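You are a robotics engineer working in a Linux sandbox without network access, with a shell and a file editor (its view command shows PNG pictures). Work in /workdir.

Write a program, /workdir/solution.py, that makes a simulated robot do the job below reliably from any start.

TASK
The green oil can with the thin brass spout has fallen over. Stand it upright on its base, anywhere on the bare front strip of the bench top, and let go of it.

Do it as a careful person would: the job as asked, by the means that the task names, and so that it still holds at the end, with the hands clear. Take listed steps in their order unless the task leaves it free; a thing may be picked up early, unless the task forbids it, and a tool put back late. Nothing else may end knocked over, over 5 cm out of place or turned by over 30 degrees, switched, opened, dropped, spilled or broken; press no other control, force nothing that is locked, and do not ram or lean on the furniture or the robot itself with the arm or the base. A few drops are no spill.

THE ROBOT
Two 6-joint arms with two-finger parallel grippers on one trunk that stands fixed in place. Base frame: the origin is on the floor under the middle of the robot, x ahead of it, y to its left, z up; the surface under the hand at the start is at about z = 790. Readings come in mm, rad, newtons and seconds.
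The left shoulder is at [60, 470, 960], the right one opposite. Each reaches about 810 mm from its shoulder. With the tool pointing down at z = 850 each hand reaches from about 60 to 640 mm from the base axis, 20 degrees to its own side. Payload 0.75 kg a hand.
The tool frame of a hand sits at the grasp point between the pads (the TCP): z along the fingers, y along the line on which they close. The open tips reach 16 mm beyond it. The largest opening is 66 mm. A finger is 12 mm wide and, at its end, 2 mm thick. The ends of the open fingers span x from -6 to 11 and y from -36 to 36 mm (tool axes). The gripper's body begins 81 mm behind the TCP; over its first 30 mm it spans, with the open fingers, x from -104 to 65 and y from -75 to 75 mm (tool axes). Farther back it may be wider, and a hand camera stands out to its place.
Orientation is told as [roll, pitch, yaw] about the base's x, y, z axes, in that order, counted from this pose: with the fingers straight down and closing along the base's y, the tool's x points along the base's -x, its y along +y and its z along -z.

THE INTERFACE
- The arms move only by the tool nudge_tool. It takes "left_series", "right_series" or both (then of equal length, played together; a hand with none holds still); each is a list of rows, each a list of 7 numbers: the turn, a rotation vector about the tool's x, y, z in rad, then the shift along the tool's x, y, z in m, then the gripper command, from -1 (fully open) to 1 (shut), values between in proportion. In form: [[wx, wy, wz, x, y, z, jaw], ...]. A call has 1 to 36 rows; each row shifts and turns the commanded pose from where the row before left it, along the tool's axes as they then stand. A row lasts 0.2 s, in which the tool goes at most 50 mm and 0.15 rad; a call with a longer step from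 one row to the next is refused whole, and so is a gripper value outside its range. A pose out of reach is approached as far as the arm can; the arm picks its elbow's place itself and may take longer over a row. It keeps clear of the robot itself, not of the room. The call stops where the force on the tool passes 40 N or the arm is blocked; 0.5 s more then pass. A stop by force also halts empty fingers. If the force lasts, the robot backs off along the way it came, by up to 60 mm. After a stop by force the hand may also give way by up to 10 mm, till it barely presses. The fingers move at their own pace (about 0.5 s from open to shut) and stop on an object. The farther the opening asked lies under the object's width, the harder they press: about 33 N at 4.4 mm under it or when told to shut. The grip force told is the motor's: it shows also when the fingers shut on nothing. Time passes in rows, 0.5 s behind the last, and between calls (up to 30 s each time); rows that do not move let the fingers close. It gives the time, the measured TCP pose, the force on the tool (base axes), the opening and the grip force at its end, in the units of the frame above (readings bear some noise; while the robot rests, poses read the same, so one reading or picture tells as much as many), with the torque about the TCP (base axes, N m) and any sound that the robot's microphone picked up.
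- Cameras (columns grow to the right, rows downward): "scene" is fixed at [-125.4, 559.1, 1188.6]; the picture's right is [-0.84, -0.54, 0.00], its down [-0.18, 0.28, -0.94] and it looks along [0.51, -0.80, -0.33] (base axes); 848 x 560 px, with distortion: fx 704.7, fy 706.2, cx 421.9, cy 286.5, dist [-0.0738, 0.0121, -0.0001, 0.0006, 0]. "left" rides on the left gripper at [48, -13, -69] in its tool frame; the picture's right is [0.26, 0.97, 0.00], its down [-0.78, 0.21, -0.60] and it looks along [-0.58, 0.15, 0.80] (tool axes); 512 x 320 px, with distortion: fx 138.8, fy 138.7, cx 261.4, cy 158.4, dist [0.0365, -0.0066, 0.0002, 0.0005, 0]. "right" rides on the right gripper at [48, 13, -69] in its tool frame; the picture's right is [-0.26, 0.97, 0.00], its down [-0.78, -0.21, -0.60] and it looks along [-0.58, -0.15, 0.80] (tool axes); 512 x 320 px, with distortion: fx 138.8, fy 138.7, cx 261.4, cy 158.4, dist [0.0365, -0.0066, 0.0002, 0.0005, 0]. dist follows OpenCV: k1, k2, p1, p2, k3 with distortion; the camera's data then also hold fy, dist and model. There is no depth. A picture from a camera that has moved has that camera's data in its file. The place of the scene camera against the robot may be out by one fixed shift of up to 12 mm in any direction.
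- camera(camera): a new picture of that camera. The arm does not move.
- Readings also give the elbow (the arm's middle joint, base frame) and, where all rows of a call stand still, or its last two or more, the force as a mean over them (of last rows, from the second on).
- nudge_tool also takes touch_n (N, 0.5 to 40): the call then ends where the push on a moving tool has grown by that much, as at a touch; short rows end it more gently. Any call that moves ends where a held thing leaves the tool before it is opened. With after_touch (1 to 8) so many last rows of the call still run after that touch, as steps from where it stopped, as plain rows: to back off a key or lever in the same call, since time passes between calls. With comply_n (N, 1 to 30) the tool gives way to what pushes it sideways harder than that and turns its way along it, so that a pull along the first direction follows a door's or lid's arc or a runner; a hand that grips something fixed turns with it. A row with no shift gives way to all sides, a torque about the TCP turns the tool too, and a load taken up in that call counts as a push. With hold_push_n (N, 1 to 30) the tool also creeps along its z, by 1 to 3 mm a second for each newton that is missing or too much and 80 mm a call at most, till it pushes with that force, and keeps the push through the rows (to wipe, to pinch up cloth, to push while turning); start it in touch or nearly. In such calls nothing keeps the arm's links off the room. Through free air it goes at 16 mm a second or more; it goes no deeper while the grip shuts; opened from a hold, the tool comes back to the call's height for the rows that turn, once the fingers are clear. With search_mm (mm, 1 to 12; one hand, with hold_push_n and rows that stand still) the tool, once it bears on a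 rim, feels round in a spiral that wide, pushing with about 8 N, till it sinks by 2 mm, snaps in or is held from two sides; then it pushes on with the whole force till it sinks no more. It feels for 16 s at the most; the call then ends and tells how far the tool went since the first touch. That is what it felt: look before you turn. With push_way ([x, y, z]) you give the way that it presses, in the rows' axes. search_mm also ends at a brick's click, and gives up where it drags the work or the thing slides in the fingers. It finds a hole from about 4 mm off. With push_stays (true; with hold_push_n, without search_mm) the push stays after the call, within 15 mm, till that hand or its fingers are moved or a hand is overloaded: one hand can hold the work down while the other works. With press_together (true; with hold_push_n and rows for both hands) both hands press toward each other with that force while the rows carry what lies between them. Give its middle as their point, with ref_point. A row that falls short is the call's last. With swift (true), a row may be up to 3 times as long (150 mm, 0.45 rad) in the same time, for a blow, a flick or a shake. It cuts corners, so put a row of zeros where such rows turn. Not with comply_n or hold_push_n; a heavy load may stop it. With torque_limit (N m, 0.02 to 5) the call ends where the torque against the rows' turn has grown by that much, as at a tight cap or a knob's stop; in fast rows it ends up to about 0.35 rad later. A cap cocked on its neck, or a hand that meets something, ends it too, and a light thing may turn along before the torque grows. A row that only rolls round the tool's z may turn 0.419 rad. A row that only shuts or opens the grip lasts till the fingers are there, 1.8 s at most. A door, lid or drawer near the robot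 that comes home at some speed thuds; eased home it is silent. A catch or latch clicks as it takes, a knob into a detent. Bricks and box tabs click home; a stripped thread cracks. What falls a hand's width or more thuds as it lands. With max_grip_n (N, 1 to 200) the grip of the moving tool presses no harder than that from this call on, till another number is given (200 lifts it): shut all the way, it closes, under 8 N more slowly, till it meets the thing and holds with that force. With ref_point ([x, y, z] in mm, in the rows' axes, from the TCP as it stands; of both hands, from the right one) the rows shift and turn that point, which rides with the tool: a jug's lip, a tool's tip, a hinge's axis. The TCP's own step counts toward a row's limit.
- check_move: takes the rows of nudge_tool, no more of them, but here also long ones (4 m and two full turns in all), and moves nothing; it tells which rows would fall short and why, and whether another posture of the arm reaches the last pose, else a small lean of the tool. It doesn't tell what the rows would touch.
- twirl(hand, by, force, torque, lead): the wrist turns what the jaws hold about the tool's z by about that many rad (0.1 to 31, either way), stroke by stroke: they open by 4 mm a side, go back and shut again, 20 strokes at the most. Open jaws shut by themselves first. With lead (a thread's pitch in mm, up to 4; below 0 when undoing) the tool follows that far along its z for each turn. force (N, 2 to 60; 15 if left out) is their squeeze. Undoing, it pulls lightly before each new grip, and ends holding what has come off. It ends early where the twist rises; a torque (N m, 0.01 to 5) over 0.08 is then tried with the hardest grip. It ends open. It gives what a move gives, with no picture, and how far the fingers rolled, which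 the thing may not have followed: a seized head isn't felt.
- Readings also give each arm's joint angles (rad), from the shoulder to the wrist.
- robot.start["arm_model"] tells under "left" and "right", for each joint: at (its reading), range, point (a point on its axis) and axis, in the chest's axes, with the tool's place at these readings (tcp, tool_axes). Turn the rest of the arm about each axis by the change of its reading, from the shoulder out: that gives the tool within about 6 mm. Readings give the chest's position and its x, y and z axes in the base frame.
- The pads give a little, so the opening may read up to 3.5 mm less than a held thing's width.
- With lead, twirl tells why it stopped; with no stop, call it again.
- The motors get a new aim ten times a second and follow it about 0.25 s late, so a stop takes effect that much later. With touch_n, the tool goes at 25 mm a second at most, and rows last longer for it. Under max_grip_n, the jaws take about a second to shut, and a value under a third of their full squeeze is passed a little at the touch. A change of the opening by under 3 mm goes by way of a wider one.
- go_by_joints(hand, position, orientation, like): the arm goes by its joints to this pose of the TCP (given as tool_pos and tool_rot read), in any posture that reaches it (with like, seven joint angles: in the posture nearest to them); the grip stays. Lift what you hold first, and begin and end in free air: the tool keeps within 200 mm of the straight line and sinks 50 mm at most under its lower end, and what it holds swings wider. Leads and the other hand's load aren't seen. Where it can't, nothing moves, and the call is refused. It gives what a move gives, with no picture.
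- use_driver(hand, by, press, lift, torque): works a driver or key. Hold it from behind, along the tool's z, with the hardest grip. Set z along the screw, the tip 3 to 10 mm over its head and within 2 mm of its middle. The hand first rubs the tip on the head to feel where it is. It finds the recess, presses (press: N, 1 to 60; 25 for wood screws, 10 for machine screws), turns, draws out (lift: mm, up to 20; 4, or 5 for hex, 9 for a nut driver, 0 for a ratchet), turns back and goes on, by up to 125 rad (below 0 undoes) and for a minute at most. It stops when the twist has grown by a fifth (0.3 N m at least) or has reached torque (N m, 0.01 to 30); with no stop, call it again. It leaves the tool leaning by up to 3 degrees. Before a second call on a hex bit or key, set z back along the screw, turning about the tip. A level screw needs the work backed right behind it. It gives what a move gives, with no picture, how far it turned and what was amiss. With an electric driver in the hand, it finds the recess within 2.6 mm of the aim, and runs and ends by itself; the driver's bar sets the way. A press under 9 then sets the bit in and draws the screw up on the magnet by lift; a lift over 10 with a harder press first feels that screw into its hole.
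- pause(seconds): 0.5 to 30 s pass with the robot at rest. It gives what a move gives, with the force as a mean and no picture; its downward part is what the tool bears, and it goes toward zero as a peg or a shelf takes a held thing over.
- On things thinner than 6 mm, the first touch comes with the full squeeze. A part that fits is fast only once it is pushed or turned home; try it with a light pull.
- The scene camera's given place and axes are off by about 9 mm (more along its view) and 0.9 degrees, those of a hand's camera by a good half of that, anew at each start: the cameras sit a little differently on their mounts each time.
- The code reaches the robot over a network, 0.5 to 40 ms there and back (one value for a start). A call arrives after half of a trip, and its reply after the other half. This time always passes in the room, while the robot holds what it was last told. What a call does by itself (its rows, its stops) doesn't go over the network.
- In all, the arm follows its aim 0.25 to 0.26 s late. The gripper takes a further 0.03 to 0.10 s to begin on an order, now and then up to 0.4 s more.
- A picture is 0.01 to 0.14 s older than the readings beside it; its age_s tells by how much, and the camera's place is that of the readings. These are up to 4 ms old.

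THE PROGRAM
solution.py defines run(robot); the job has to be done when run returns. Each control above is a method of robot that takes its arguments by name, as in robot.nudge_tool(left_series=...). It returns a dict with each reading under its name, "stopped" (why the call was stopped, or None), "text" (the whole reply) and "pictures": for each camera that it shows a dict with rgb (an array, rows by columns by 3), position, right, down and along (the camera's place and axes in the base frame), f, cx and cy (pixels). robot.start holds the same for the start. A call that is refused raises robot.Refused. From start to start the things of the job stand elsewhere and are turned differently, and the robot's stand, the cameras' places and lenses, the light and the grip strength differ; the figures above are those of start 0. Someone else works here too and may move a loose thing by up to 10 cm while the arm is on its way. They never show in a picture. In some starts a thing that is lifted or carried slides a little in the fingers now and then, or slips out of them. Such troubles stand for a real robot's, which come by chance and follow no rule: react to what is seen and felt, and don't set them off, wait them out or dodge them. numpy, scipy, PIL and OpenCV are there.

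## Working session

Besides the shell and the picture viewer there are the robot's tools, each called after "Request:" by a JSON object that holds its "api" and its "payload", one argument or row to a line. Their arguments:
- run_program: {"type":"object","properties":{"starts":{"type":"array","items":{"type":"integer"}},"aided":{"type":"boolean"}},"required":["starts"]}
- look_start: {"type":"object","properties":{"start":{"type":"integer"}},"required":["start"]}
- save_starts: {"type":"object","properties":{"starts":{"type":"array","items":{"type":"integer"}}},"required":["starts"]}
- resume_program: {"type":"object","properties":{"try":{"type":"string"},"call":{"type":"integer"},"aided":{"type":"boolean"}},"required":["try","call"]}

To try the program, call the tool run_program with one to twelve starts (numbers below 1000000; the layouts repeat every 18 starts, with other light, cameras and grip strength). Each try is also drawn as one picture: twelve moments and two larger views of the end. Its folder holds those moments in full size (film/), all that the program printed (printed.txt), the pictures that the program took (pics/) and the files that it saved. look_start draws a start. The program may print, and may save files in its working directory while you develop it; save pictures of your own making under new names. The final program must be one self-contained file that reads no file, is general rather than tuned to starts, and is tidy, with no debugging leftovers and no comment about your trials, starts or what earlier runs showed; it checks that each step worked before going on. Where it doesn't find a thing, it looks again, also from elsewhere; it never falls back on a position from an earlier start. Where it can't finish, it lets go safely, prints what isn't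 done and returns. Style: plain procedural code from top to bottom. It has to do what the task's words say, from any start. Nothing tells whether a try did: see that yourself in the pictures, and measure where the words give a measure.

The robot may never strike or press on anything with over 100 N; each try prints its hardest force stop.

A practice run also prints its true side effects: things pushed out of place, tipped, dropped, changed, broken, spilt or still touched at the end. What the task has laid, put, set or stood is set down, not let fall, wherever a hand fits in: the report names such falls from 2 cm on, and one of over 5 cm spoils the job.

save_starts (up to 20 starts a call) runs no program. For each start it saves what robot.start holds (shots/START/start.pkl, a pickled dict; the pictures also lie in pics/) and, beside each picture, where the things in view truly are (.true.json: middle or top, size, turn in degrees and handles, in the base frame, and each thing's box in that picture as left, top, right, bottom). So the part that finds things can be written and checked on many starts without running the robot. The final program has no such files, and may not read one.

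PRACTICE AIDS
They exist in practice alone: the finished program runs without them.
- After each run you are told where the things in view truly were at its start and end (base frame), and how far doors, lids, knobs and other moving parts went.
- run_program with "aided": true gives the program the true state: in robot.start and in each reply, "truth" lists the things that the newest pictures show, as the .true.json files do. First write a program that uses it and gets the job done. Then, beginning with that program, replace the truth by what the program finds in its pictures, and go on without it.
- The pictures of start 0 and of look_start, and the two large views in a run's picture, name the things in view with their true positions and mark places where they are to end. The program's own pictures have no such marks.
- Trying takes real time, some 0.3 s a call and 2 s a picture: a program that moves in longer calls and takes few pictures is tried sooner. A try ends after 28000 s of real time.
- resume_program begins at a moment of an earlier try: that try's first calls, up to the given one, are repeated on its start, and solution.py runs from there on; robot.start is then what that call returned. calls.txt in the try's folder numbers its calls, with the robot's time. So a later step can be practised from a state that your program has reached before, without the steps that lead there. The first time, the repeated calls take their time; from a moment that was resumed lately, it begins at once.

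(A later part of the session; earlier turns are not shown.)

View /workdir/dev/ends_035.png

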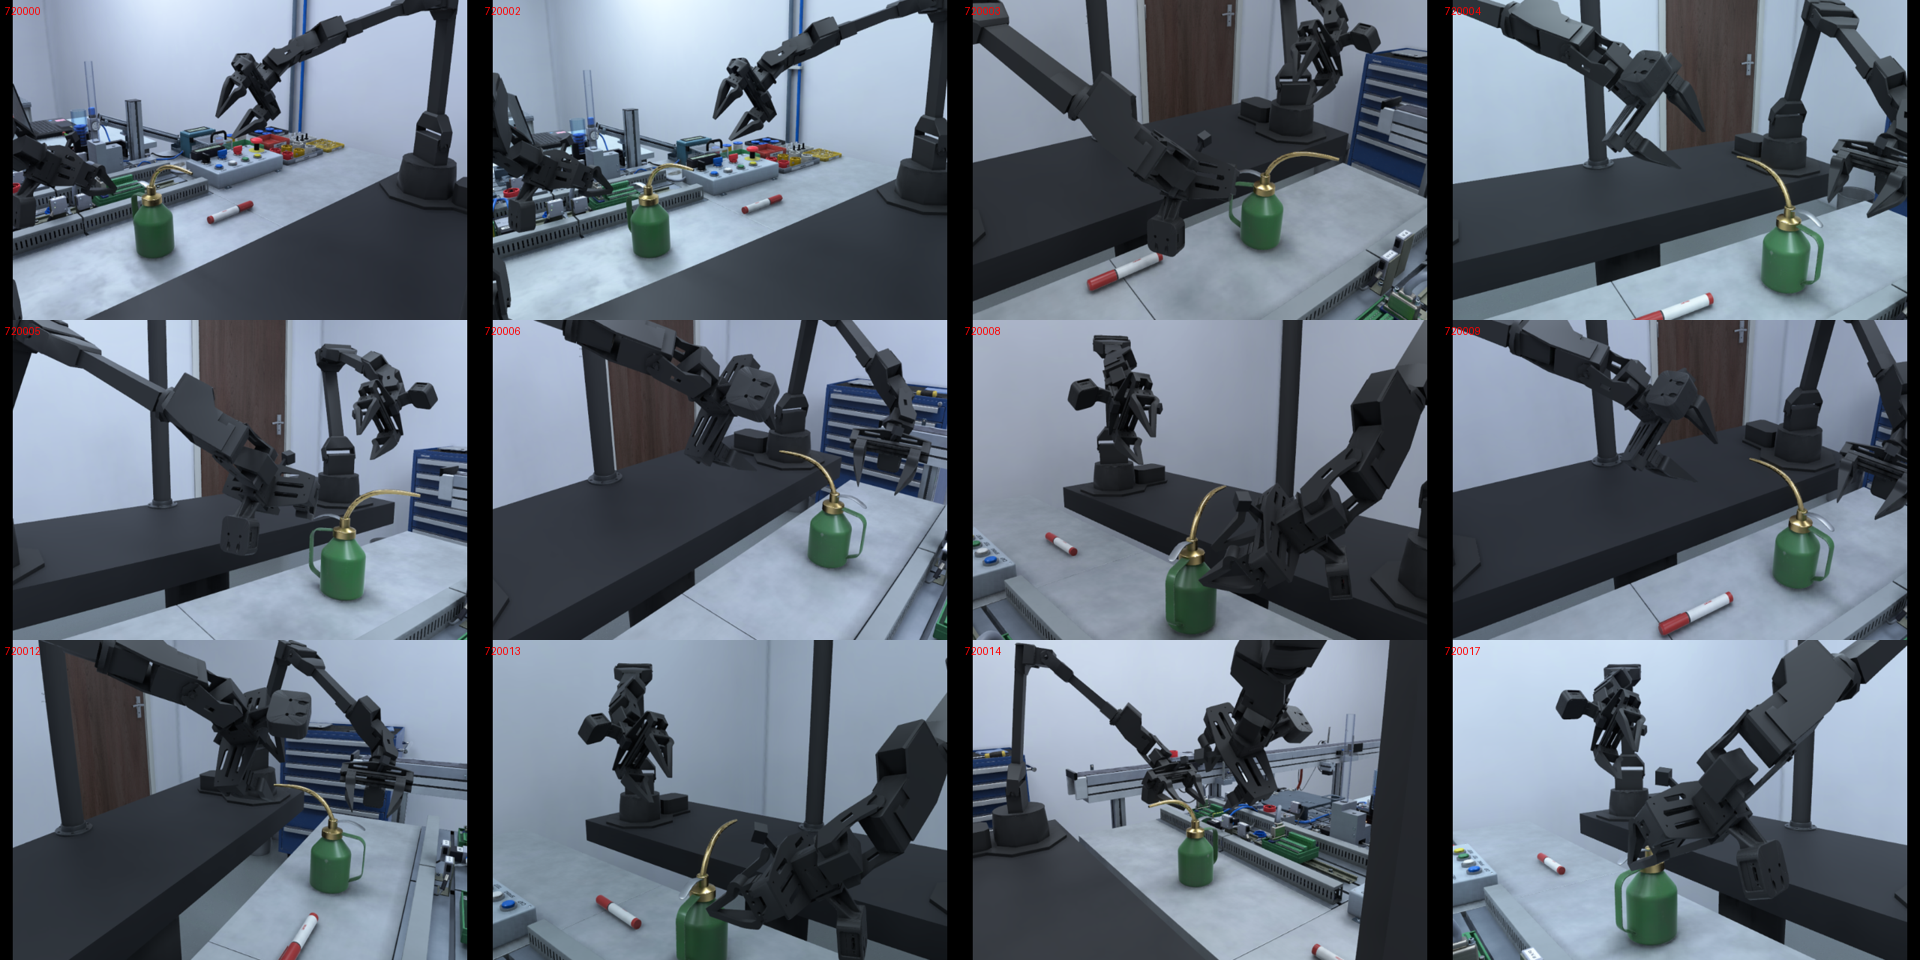

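Request:
{"api": "run_program", "payload": {
  "starts": [720001,720007,720010,720011,720015,720016]
}}

```text
start 720001: the program ran to its end; ended at 56 s after 41 calls; force stops 0; side effects: none; picture: runs/036_start720001/film.png
truly, at the start (base frame, mm): oil can middle [292.0, 140.0, 832.0], turned -82.0 degrees; assembly bench front strip top [360.0, -130.0, 790.0], turned -90.0 degrees; cap feed button middle [540.0, -195.0, 840.0], slid to -0.0 (shut 0.0, open 4.0); spring feed button middle [540.0, -247.0, 840.0], slid to -0.0 (shut 0.0, open 4.0); marker pen middle [360.0, -34.0, 799.0], turned -90.0 degrees; test button middle [540.0, -299.0, 840.0], slid to -0.0 (shut 0.0, open 4.0); belt switch middle [603.0, -195.0, 849.0], turned to 0.0 degrees (shut -50.0, open 50.0); reset button middle [540.0, -351.0, 840.0], slid to -0.0 (shut 0.0, open 4.0); air valve middle [603.0, -259.0, 849.0], turned to 90.0 degrees (shut 0.0, open 90.0); main switch middle [603.0, -323.0, 849.0], turned to 90.0 degrees (shut 0.0, open 90.0); emergency stop middle [598.0, -403.0, 862.0], slid to 0.0 (shut 0.0, open 8.0); wide-bore cylinder body middle [547.0, -502.0, 806.0], turned -90.0 degrees; tester guard lid middle [724.0, -320.0, 849.0], turned to -0.0 degrees (shut 0.0, open 100.0); fallen cylinder cap middle [666.0, 238.0, 795.0], turned -70.0 degrees; wide-bore cylinder body middle [603.0, -501.0, 806.0], turned 51.0 degrees
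truly, at the end (base frame, mm): oil can middle [322.0, 120.0, 883.0], turned 16.0 degrees; assembly bench front strip top [360.0, -130.0, 790.0], turned -90.0 degrees; marker pen middle [360.0, -34.0, 799.0], turned -90.0 degrees; fallen cylinder cap middle [666.0, 238.0, 795.0], turned -70.0 degrees; cap feed button middle [540.0, -195.0, 840.0], slid to -0.0 (shut 0.0, open 4.0); spring feed button middle [540.0, -247.0, 840.0], slid to -0.0 (shut 0.0, open 4.0); belt switch middle [603.0, -195.0, 849.0], turned to 0.0 degrees (shut -50.0, open 50.0); test button middle [540.0, -299.0, 840.0], slid to -0.0 (shut 0.0, open 4.0); wide-bore cylinder body middle [772.0, 305.0, 829.0], turned -75.0 degrees; air valve middle [603.0, -259.0, 849.0], turned to 90.0 degrees (shut 0.0, open 90.0); reset button middle [540.0, -351.0, 840.0], slid to -0.0 (shut 0.0, open 4.0)
truly, parts that move: cap feed button slides from 0 (shut) to 4 (open) mm: -0 at the start, -0 to -0 on the way, -0 at the end; spring feed button slides from 0 (shut) to 4 (open) mm: -0 at the start, -0 to -0 on the way, -0 at the end; test button slides from 0 (shut) to 4 (open) mm: -0 at the start, -0 to -0 on the way, -0 at the end; belt switch turns from -50 (shut) to 50 (open) degrees: 0 at the start, 0 to 0 on the way, 0 at the end; reset button slides from 0 (shut) to 4 (open) mm: -0 at the start, -0 to -0 on the way, -0 at the end; air valve turns from 0 (shut) to 90 (open) degrees: 90 at the start, 90 to 90 on the way, 90 at the end; main switch turns from 0 (shut) to 90 (open) degrees: 90 at the start, 90 to 90 on the way, 90 at the end; emergency stop slides from 0 (shut) to 8 (open) mm: 0 at the start, 0 to 0 on the way, 0 at the end
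The oil can stands on the front strip.

start 720007: the program ran to its end; ended at 77 s after 49 calls; force stops 0; side effects: none; picture: runs/036_start720007/film.png
truly, at the start (base frame, mm): oil can middle [339.0, 176.0, 799.0], turned -86.0 degrees; assembly bench front strip top [410.0, -130.0, 790.0], turned -90.0 degrees; marker pen middle [410.0, -50.0, 799.0], turned -89.0 degrees; cap feed button middle [590.0, -195.0, 840.0], slid to -0.0 (shut 0.0, open 4.0); spring feed button middle [590.0, -247.0, 840.0], slid to -0.0 (shut 0.0, open 4.0); test button middle [590.0, -299.0, 840.0], slid to -0.0 (shut 0.0, open 4.0); belt switch middle [653.0, -195.0, 849.0], turned to 0.0 degrees (shut -50.0, open 50.0); reset button middle [590.0, -351.0, 840.0], slid to -0.0 (shut 0.0, open 4.0); air valve middle [653.0, -259.0, 849.0], turned to 90.0 degrees (shut 0.0, open 90.0); main switch middle [653.0, -323.0, 849.0], turned to 90.0 degrees (shut 0.0, open 90.0)
truly, at the end (base frame, mm): oil can middle [365.0, 106.0, 883.0], turned 4.0 degrees; assembly bench front strip top [410.0, -130.0, 790.0], turned -90.0 degrees; marker pen middle [410.0, -50.0, 799.0], turned -89.0 degrees; fallen cylinder cap middle [716.0, 238.0, 795.0], turned -70.0 degrees; spring feed button middle [590.0, -247.0, 840.0], slid to -0.0 (shut 0.0, open 4.0); wide-bore cylinder body middle [822.0, 305.0, 829.0], turned -75.0 degrees; test button middle [590.0, -299.0, 840.0], slid to -0.0 (shut 0.0, open 4.0); spring shuttle middle [855.0, 86.0, 810.0], slid to 0.0 (shut 0.0, open 69.0)
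truly, parts that move: cap feed button slides from 0 (shut) to 4 (open) mm: -0 at the start, -0 to -0 on the way, -0 at the end; spring feed button slides from 0 (shut) to 4 (open) mm: -0 at the start, -0 to -0 on the way, -0 at the end; test button slides from 0 (shut) to 4 (open) mm: -0 at the start, -0 to -0 on the way, -0 at the end; belt switch turns from -50 (shut) to 50 (open) degrees: 0 at the start, 0 to 0 on the way, 0 at the end; reset button slides from 0 (shut) to 4 (open) mm: -0 at the start, -0 to -0 on the way, -0 at the end; air valve turns from 0 (shut) to 90 (open) degrees: 90 at the start, 90 to 90 on the way, 90 at the end; main switch turns from 0 (shut) to 90 (open) degrees: 90 at the start, 90 to 90 on the way, 90 at the end; emergency stop slides from 0 (shut) to 8 (open) mm: 0 at the start, 0 to 0 on the way, 0 at the end
The oil can stands on the front strip.

start 720010: the program ran to its end; ended at 55 s after 38 calls; force stops 0; side effects: none; picture: runs/036_start720010/film.png
truly, at the start (base frame, mm): oil can middle [292.0, 190.0, 832.0], turned -82.0 degrees; assembly bench front strip top [360.0, -80.0, 790.0], turned -90.0 degrees; marker pen middle [360.0, 15.0, 799.0], turned -90.0 degrees; cap feed button middle [540.0, -145.0, 840.0], slid to -0.0 (shut 0.0, open 4.0); spring feed button middle [540.0, -197.0, 840.0], slid to -0.0 (shut 0.0, open 4.0); test button middle [540.0, -249.0, 840.0], slid to -0.0 (shut 0.0, open 4.0); belt switch middle [603.0, -145.0, 849.0], turned to 0.0 degrees (shut -50.0, open 50.0); reset button middle [540.0, -301.0, 840.0], slid to -0.0 (shut 0.0, open 4.0); air valve middle [603.0, -209.0, 849.0], turned to 90.0 degrees (shut 0.0, open 90.0); main switch middle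 [603.0, -273.0, 849.0], turned to 90.0 degrees (shut 0.0, open 90.0); emergency stop middle [598.0, -353.0, 862.0], slid to 0.0 (shut 0.0, open 8.0)
truly, at the end (base frame, mm): oil can middle [317.0, 176.0, 883.0], turned 10.0 degrees; assembly bench front strip top [360.0, -80.0, 790.0], turned -90.0 degrees; marker pen middle [360.0, 15.0, 799.0], turned -90.0 degrees; fallen cylinder cap middle [667.0, 288.0, 795.0], turned -70.0 degrees; cap feed button middle [540.0, -145.0, 840.0], slid to -0.0 (shut 0.0, open 4.0); wide-bore cylinder body middle [773.0, 355.0, 829.0], turned -75.0 degrees
truly, parts that move: cap feed button slides from 0 (shut) to 4 (open) mm: -0 at the start, -0 to -0 on the way, -0 at the end; spring feed button slides from 0 (shut) to 4 (open) mm: -0 at the start, -0 to -0 on the way, -0 at the end; test button slides from 0 (shut) to 4 (open) mm: -0 at the start, -0 to -0 on the way, -0 at the end; belt switch turns from -50 (shut) to 50 (open) degrees: 0 at the start, 0 to 0 on the way, 0 at the end; reset button slides from 0 (shut) to 4 (open) mm: -0 at the start, -0 to -0 on the way, -0 at the end; air valve turns from 0 (shut) to 90 (open) degrees: 90 at the start, 90 to 90 on the way, 90 at the end; main switch turns from 0 (shut) to 90 (open) degrees: 90 at the start, 90 to 90 on the way, 90 at the end; emergency stop slides from 0 (shut) to 8 (open) mm: 0 at the start, 0 to 0 on the way, 0 at the end
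The oil can stands on the front strip.

start 720011: the program ran to its end; ended at 62 s after 41 calls; force stops 0; side effects: none; picture: runs/036_start720011/film.png
truly, at the start (base frame, mm): oil can middle [292.0, 190.0, 832.0], turned -82.0 degrees; assembly bench front strip top [360.0, -80.0, 790.0], turned -90.0 degrees; marker pen middle [300.0, -82.0, 799.0], turned -90.0 degrees; cap feed button middle [540.0, -145.0, 840.0], slid to -0.0 (shut 0.0, open 4.0); spring feed button middle [540.0, -197.0, 840.0], slid to -0.0 (shut 0.0, open 4.0); test button middle [540.0, -249.0, 840.0], slid to -0.0 (shut 0.0, open 4.0); belt switch middle [603.0, -145.0, 849.0], turned to 0.0 degrees (shut -50.0, open 50.0); air valve middle [603.0, -209.0, 849.0], turned to 90.0 degrees (shut 0.0, open 90.0); main switch middle [603.0, -273.0, 849.0], turned to 90.0 degrees (shut 0.0, open 90.0); tester guard lid middle [724.0, -270.0, 849.0], turned to -0.0 degrees (shut 0.0, open 100.0); wide-bore cylinder body middle [547.0, -452.0, 806.0], turned -90.0 degrees
truly, at the end (base frame, mm): oil can middle [306.0, 163.0, 883.0], turned 13.0 degrees; assembly bench front strip top [360.0, -80.0, 790.0], turned -90.0 degrees; marker pen middle [300.0, -82.0, 799.0], turned -90.0 degrees; fallen cylinder cap middle [667.0, 288.0, 795.0], turned -70.0 degrees; wide-bore cylinder body middle [773.0, 355.0, 829.0], turned -75.0 degrees
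truly, parts that move: cap feed button slides from 0 (shut) to 4 (open) mm: -0 at the start, -0 to -0 on the way, -0 at the end; spring feed button slides from 0 (shut) to 4 (open) mm: -0 at the start, -0 to -0 on the way, -0 at the end; test button slides from 0 (shut) to 4 (open) mm: -0 at the start, -0 to -0 on the way, -0 at the end; belt switch turns from -50 (shut) to 50 (open) degrees: 0 at the start, 0 to 0 on the way, 0 at the end; air valve turns from 0 (shut) to 90 (open) degrees: 90 at the start, 90 to 90 on the way, 90 at the end; main switch turns from 0 (shut) to 90 (open) degrees: 90 at the start, 90 to 90 on the way, 90 at the end; tester guard lid turns from 0 (shut) to 100 (open) degrees: -0 at the start, -0 to -0 on the way, -0 at the end; spring shuttle slides from 0 (shut) to 69 (open) mm: 0 at the start, 0 to 0 on the way, 0 at the end
The oil can stands on the front strip.

start 720015: the program ran to its end; ended at 54 s after 38 calls; force stops 0; side effects: none; picture: runs/036_start720015/film.png
truly, at the start (base frame, mm): oil can middle [292.0, 140.0, 832.0], turned -82.0 degrees; assembly bench front strip top [360.0, -130.0, 790.0], turned -90.0 degrees; marker pen middle [262.0, -132.0, 799.0], turned -90.0 degrees; cap feed button middle [540.0, -195.0, 840.0], slid to -0.0 (shut 0.0, open 4.0); spring feed button middle [540.0, -247.0, 840.0], slid to -0.0 (shut 0.0, open 4.0); test button middle [540.0, -299.0, 840.0], slid to -0.0 (shut 0.0, open 4.0); fallen cylinder cap middle [667.0, 238.0, 795.0], turned -70.0 degrees; belt switch middle [603.0, -195.0, 849.0], turned to 0.0 degrees (shut -50.0, open 50.0); reset button middle [540.0, -351.0, 840.0], slid to -0.0 (shut 0.0, open 4.0); air valve middle [603.0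, -259.0, 849.0], turned to 90.0 degrees (shut 0.0, open 90.0)
truly, at the end (base frame, mm): oil can middle [333.0, 109.0, 883.0], turned 10.0 degrees; assembly bench front strip top [360.0, -130.0, 790.0], turned -90.0 degrees; marker pen middle [262.0, -132.0, 799.0], turned -90.0 degrees; fallen cylinder cap middle [667.0, 238.0, 795.0], turned -70.0 degrees; belt switch middle [603.0, -195.0, 849.0], turned to 0.0 degrees (shut -50.0, open 50.0); test button middle [540.0, -299.0, 840.0], slid to -0.0 (shut 0.0, open 4.0); wide-bore cylinder body middle [773.0, 305.0, 829.0], turned -75.0 degrees; spring shuttle middle [805.0, 86.0, 810.0], slid to 0.0 (shut 0.0, open 69.0)
truly, parts that move: cap feed button slides from 0 (shut) to 4 (open) mm: -0 at the start, -0 to -0 on the way, -0 at the end; spring feed button slides from 0 (shut) to 4 (open) mm: -0 at the start, -0 to -0 on the way, -0 at the end; test button slides from 0 (shut) to 4 (open) mm: -0 at the start, -0 to -0 on the way, -0 at the end; belt switch turns from -50 (shut) to 50 (open) degrees: 0 at the start, 0 to 0 on the way, 0 at the end; reset button slides from 0 (shut) to 4 (open) mm: -0 at the start, -0 to -0 on the way, -0 at the end; air valve turns from 0 (shut) to 90 (open) degrees: 90 at the start, 90 to 90 on the way, 90 at the end; main switch turns from 0 (shut) to 90 (open) degrees: 90 at the start, 90 to 90 on the way, 90 at the end; emergency stop slides from 0 (shut) to 8 (open) mm: 0 at the start, 0 to 0 on the way, 0 at the end
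The oil can stands on the front strip.

start 720016: the program ran to its end; ended at 57 s after 35 calls; force stops 0; side effects: none; picture: runs/036_start720016/film.png
truly, at the start (base frame, mm): oil can middle [292.0, 90.0, 832.0], turned -82.0 degrees; assembly bench front strip top [360.0, -180.0, 790.0], turned -90.0 degrees; cap feed button middle [540.0, -245.0, 840.0], slid to -0.0 (shut 0.0, open 4.0); marker pen middle [360.0, -367.0, 799.0], turned -90.0 degrees; spring feed button middle [540.0, -297.0, 840.0], slid to -0.0 (shut 0.0, open 4.0); test button middle [540.0, -349.0, 840.0], slid to -0.0 (shut 0.0, open 4.0); belt switch middle [603.0, -245.0, 849.0], turned to 0.0 degrees (shut -50.0, open 50.0); fallen cylinder cap middle [667.0, 188.0, 795.0], turned -70.0 degrees; air valve middle [603.0, -309.0, 849.0], turned to 90.0 degrees (shut 0.0, open 90.0); reset button middle [540.0, -401.0, 840.0], slid to -0.0 (shut 0.0, open 4.0); main switch middle [603.0, -373.0, 849.0], turned to 90.0 degrees (shut 0.0, open 90.0)
truly, at the end (base frame, mm): oil can middle [390.0, 72.0, 883.0], turned -155.0 degrees; assembly bench front strip top [360.0, -180.0, 790.0], turned -90.0 degrees; belt switch middle [603.0, -245.0, 849.0], turned to 0.0 degrees (shut -50.0, open 50.0); marker pen middle [360.0, -367.0, 799.0], turned -90.0 degrees; air valve middle [603.0, -309.0, 849.0], turned to 90.0 degrees (shut 0.0, open 90.0); fallen cylinder cap middle [667.0, 188.0, 795.0], turned -70.0 degrees
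truly, parts that move: cap feed button slides from 0 (shut) to 4 (open) mm: -0 at the start, -0 to -0 on the way, -0 at the end; spring feed button slides from 0 (shut) to 4 (open) mm: -0 at the start, -0 to -0 on the way, -0 at the end; test button slides from 0 (shut) to 4 (open) mm: -0 at the start, -0 to -0 on the way, -0 at the end; belt switch turns from -50 (shut) to 50 (open) degrees: 0 at the start, 0 to 0 on the way, 0 at the end; air valve turns from 0 (shut) to 90 (open) degrees: 90 at the start, 90 to 90 on the way, 90 at the end; reset button slides from 0 (shut) to 4 (open) mm: -0 at the start, -0 to -0 on the way, -0 at the end; main switch turns from 0 (shut) to 90 (open) degrees: 90 at the start, 90 to 90 on the way, 90 at the end; emergency stop slides from 0 (shut) to 8 (open) mm: 0 at the start, 0 to 0 on the way, 0 at the end
The oil can stands on the front strip.
```

```bash
cd /workdir; cmp solution.py dev/final_v3.py && echo same; grep -nE "DBG|truth|open\(|pickle|note\(" solution.py; 
for d in runs/036_*; do echo "$d: $(awk '{printf "%s", substr($4,1,1)}' $d/calls.txt)  | $(cat $d/printed.txt)"; done
python3 - <<'E'
from PIL import Image, ImageDraw
import glob
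ds=sorted(glob.glob('/workdir/runs/036_*'))
W=Image.new('RGB',(3*600,2*400))
for i,d in enumerate(ds):
    f=sorted(glob.glob(d+'/film/*.png'))[-1]
    im=Image.open(f).convert('RGB').resize((600,400))
    ImageDraw.Draw(im).text((5,5),d.split('start')[-1],fill=(255,0,0))
    W.paste(im,(600*(i%3),400*(i//3)))
W.save('/workdir/dev/ends_036.png')
E
```

```text
same
runs/036_start720001: nncncncncncnnnnnnccpnnccpnnnnnnnnnnnnnncc  | The oil can stands on the front strip.
runs/036_start720007: nncncnnnnnncncncncncnnnnnnccpnnccpnnnnnnnnnnnnncc  | The oil can stands on the front strip.
runs/036_start720010: nncncnnncncncnnnnnnnnccpnnnnnnnnnnnncc  | The oil can stands on the front strip.
runs/036_start720011: nncncncncncnnnnnnccpnnccpnnnnnnnnnnnnnncc  | The oil can stands on the front strip.
runs/036_start720015: nncncnncncncnnnnnnccpnnnnnnnnnnnnnnncc  | The oil can stands on the front strip.
runs/036_start720016: nncnncncncncnnnnnnccpnnnnnnnnnnnncc  | The oil can stands on the front strip.
```

View /workdir/dev/ends_036.png

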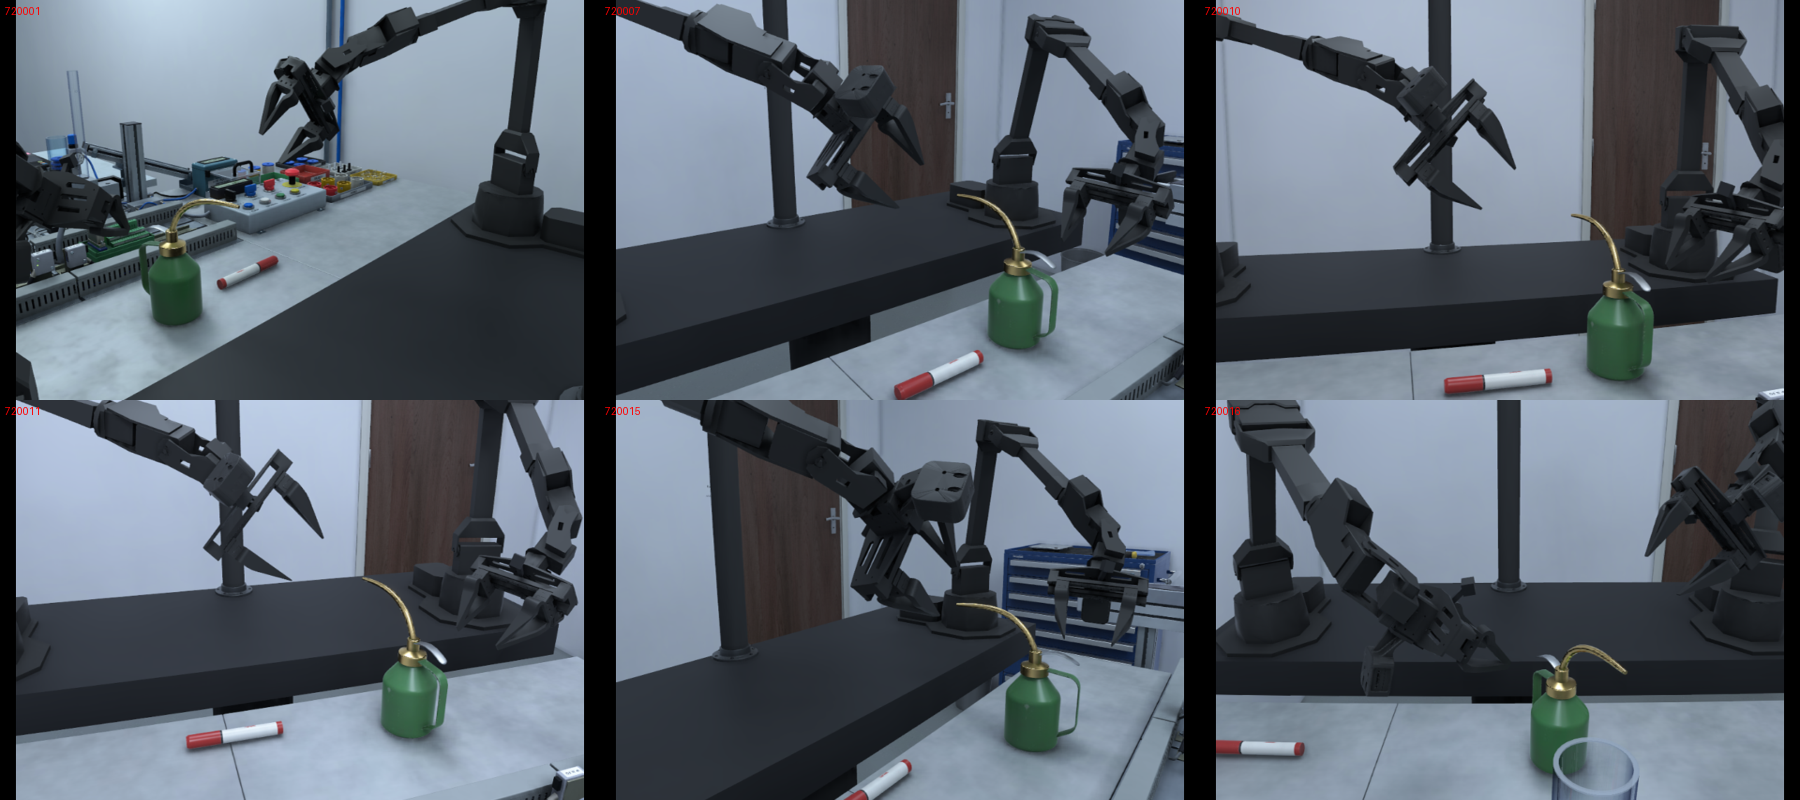

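View /workdir/runs/036_start720016/film.png

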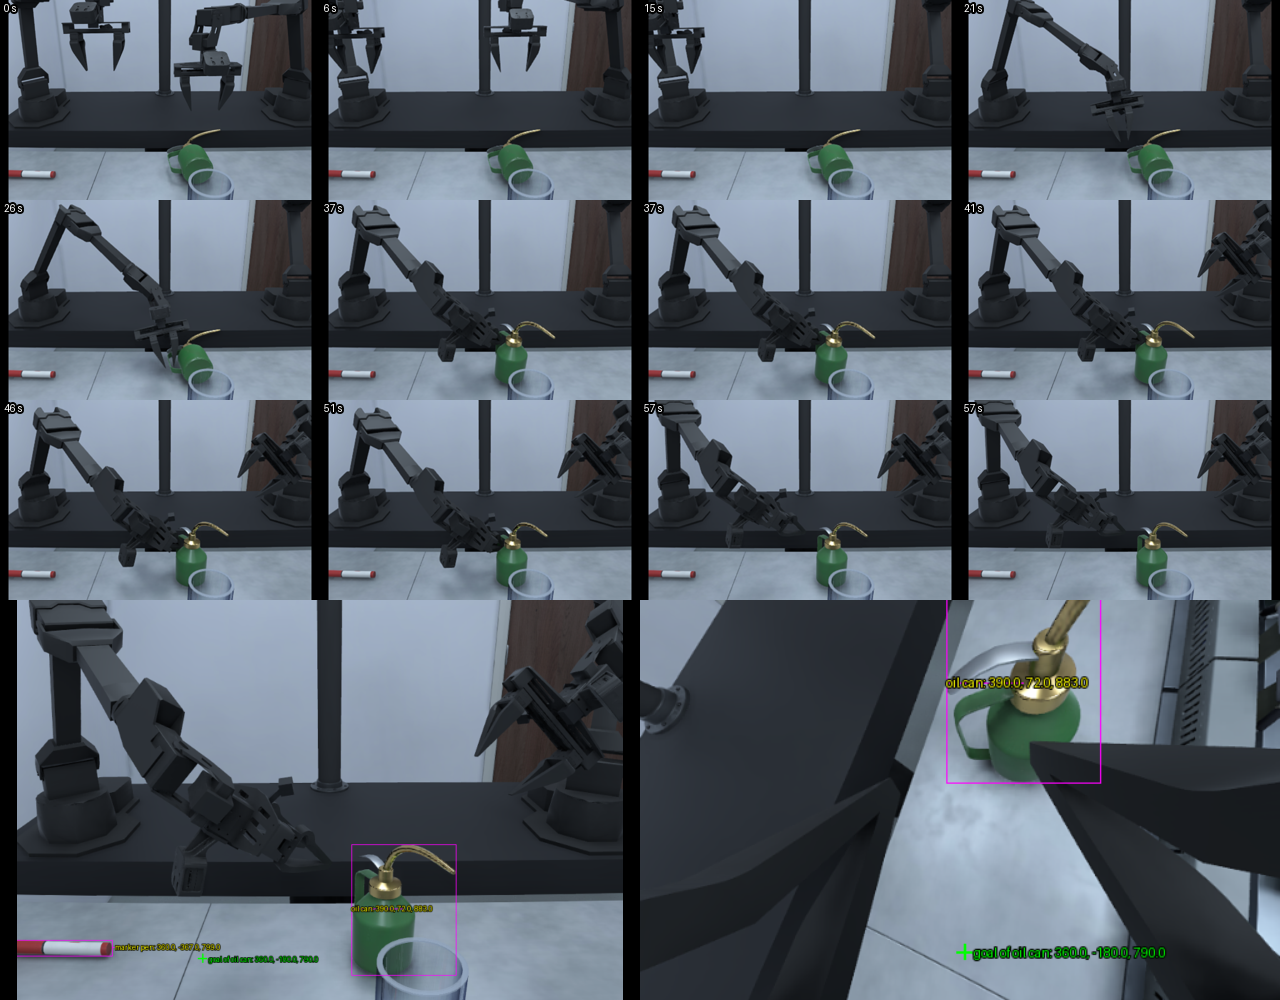

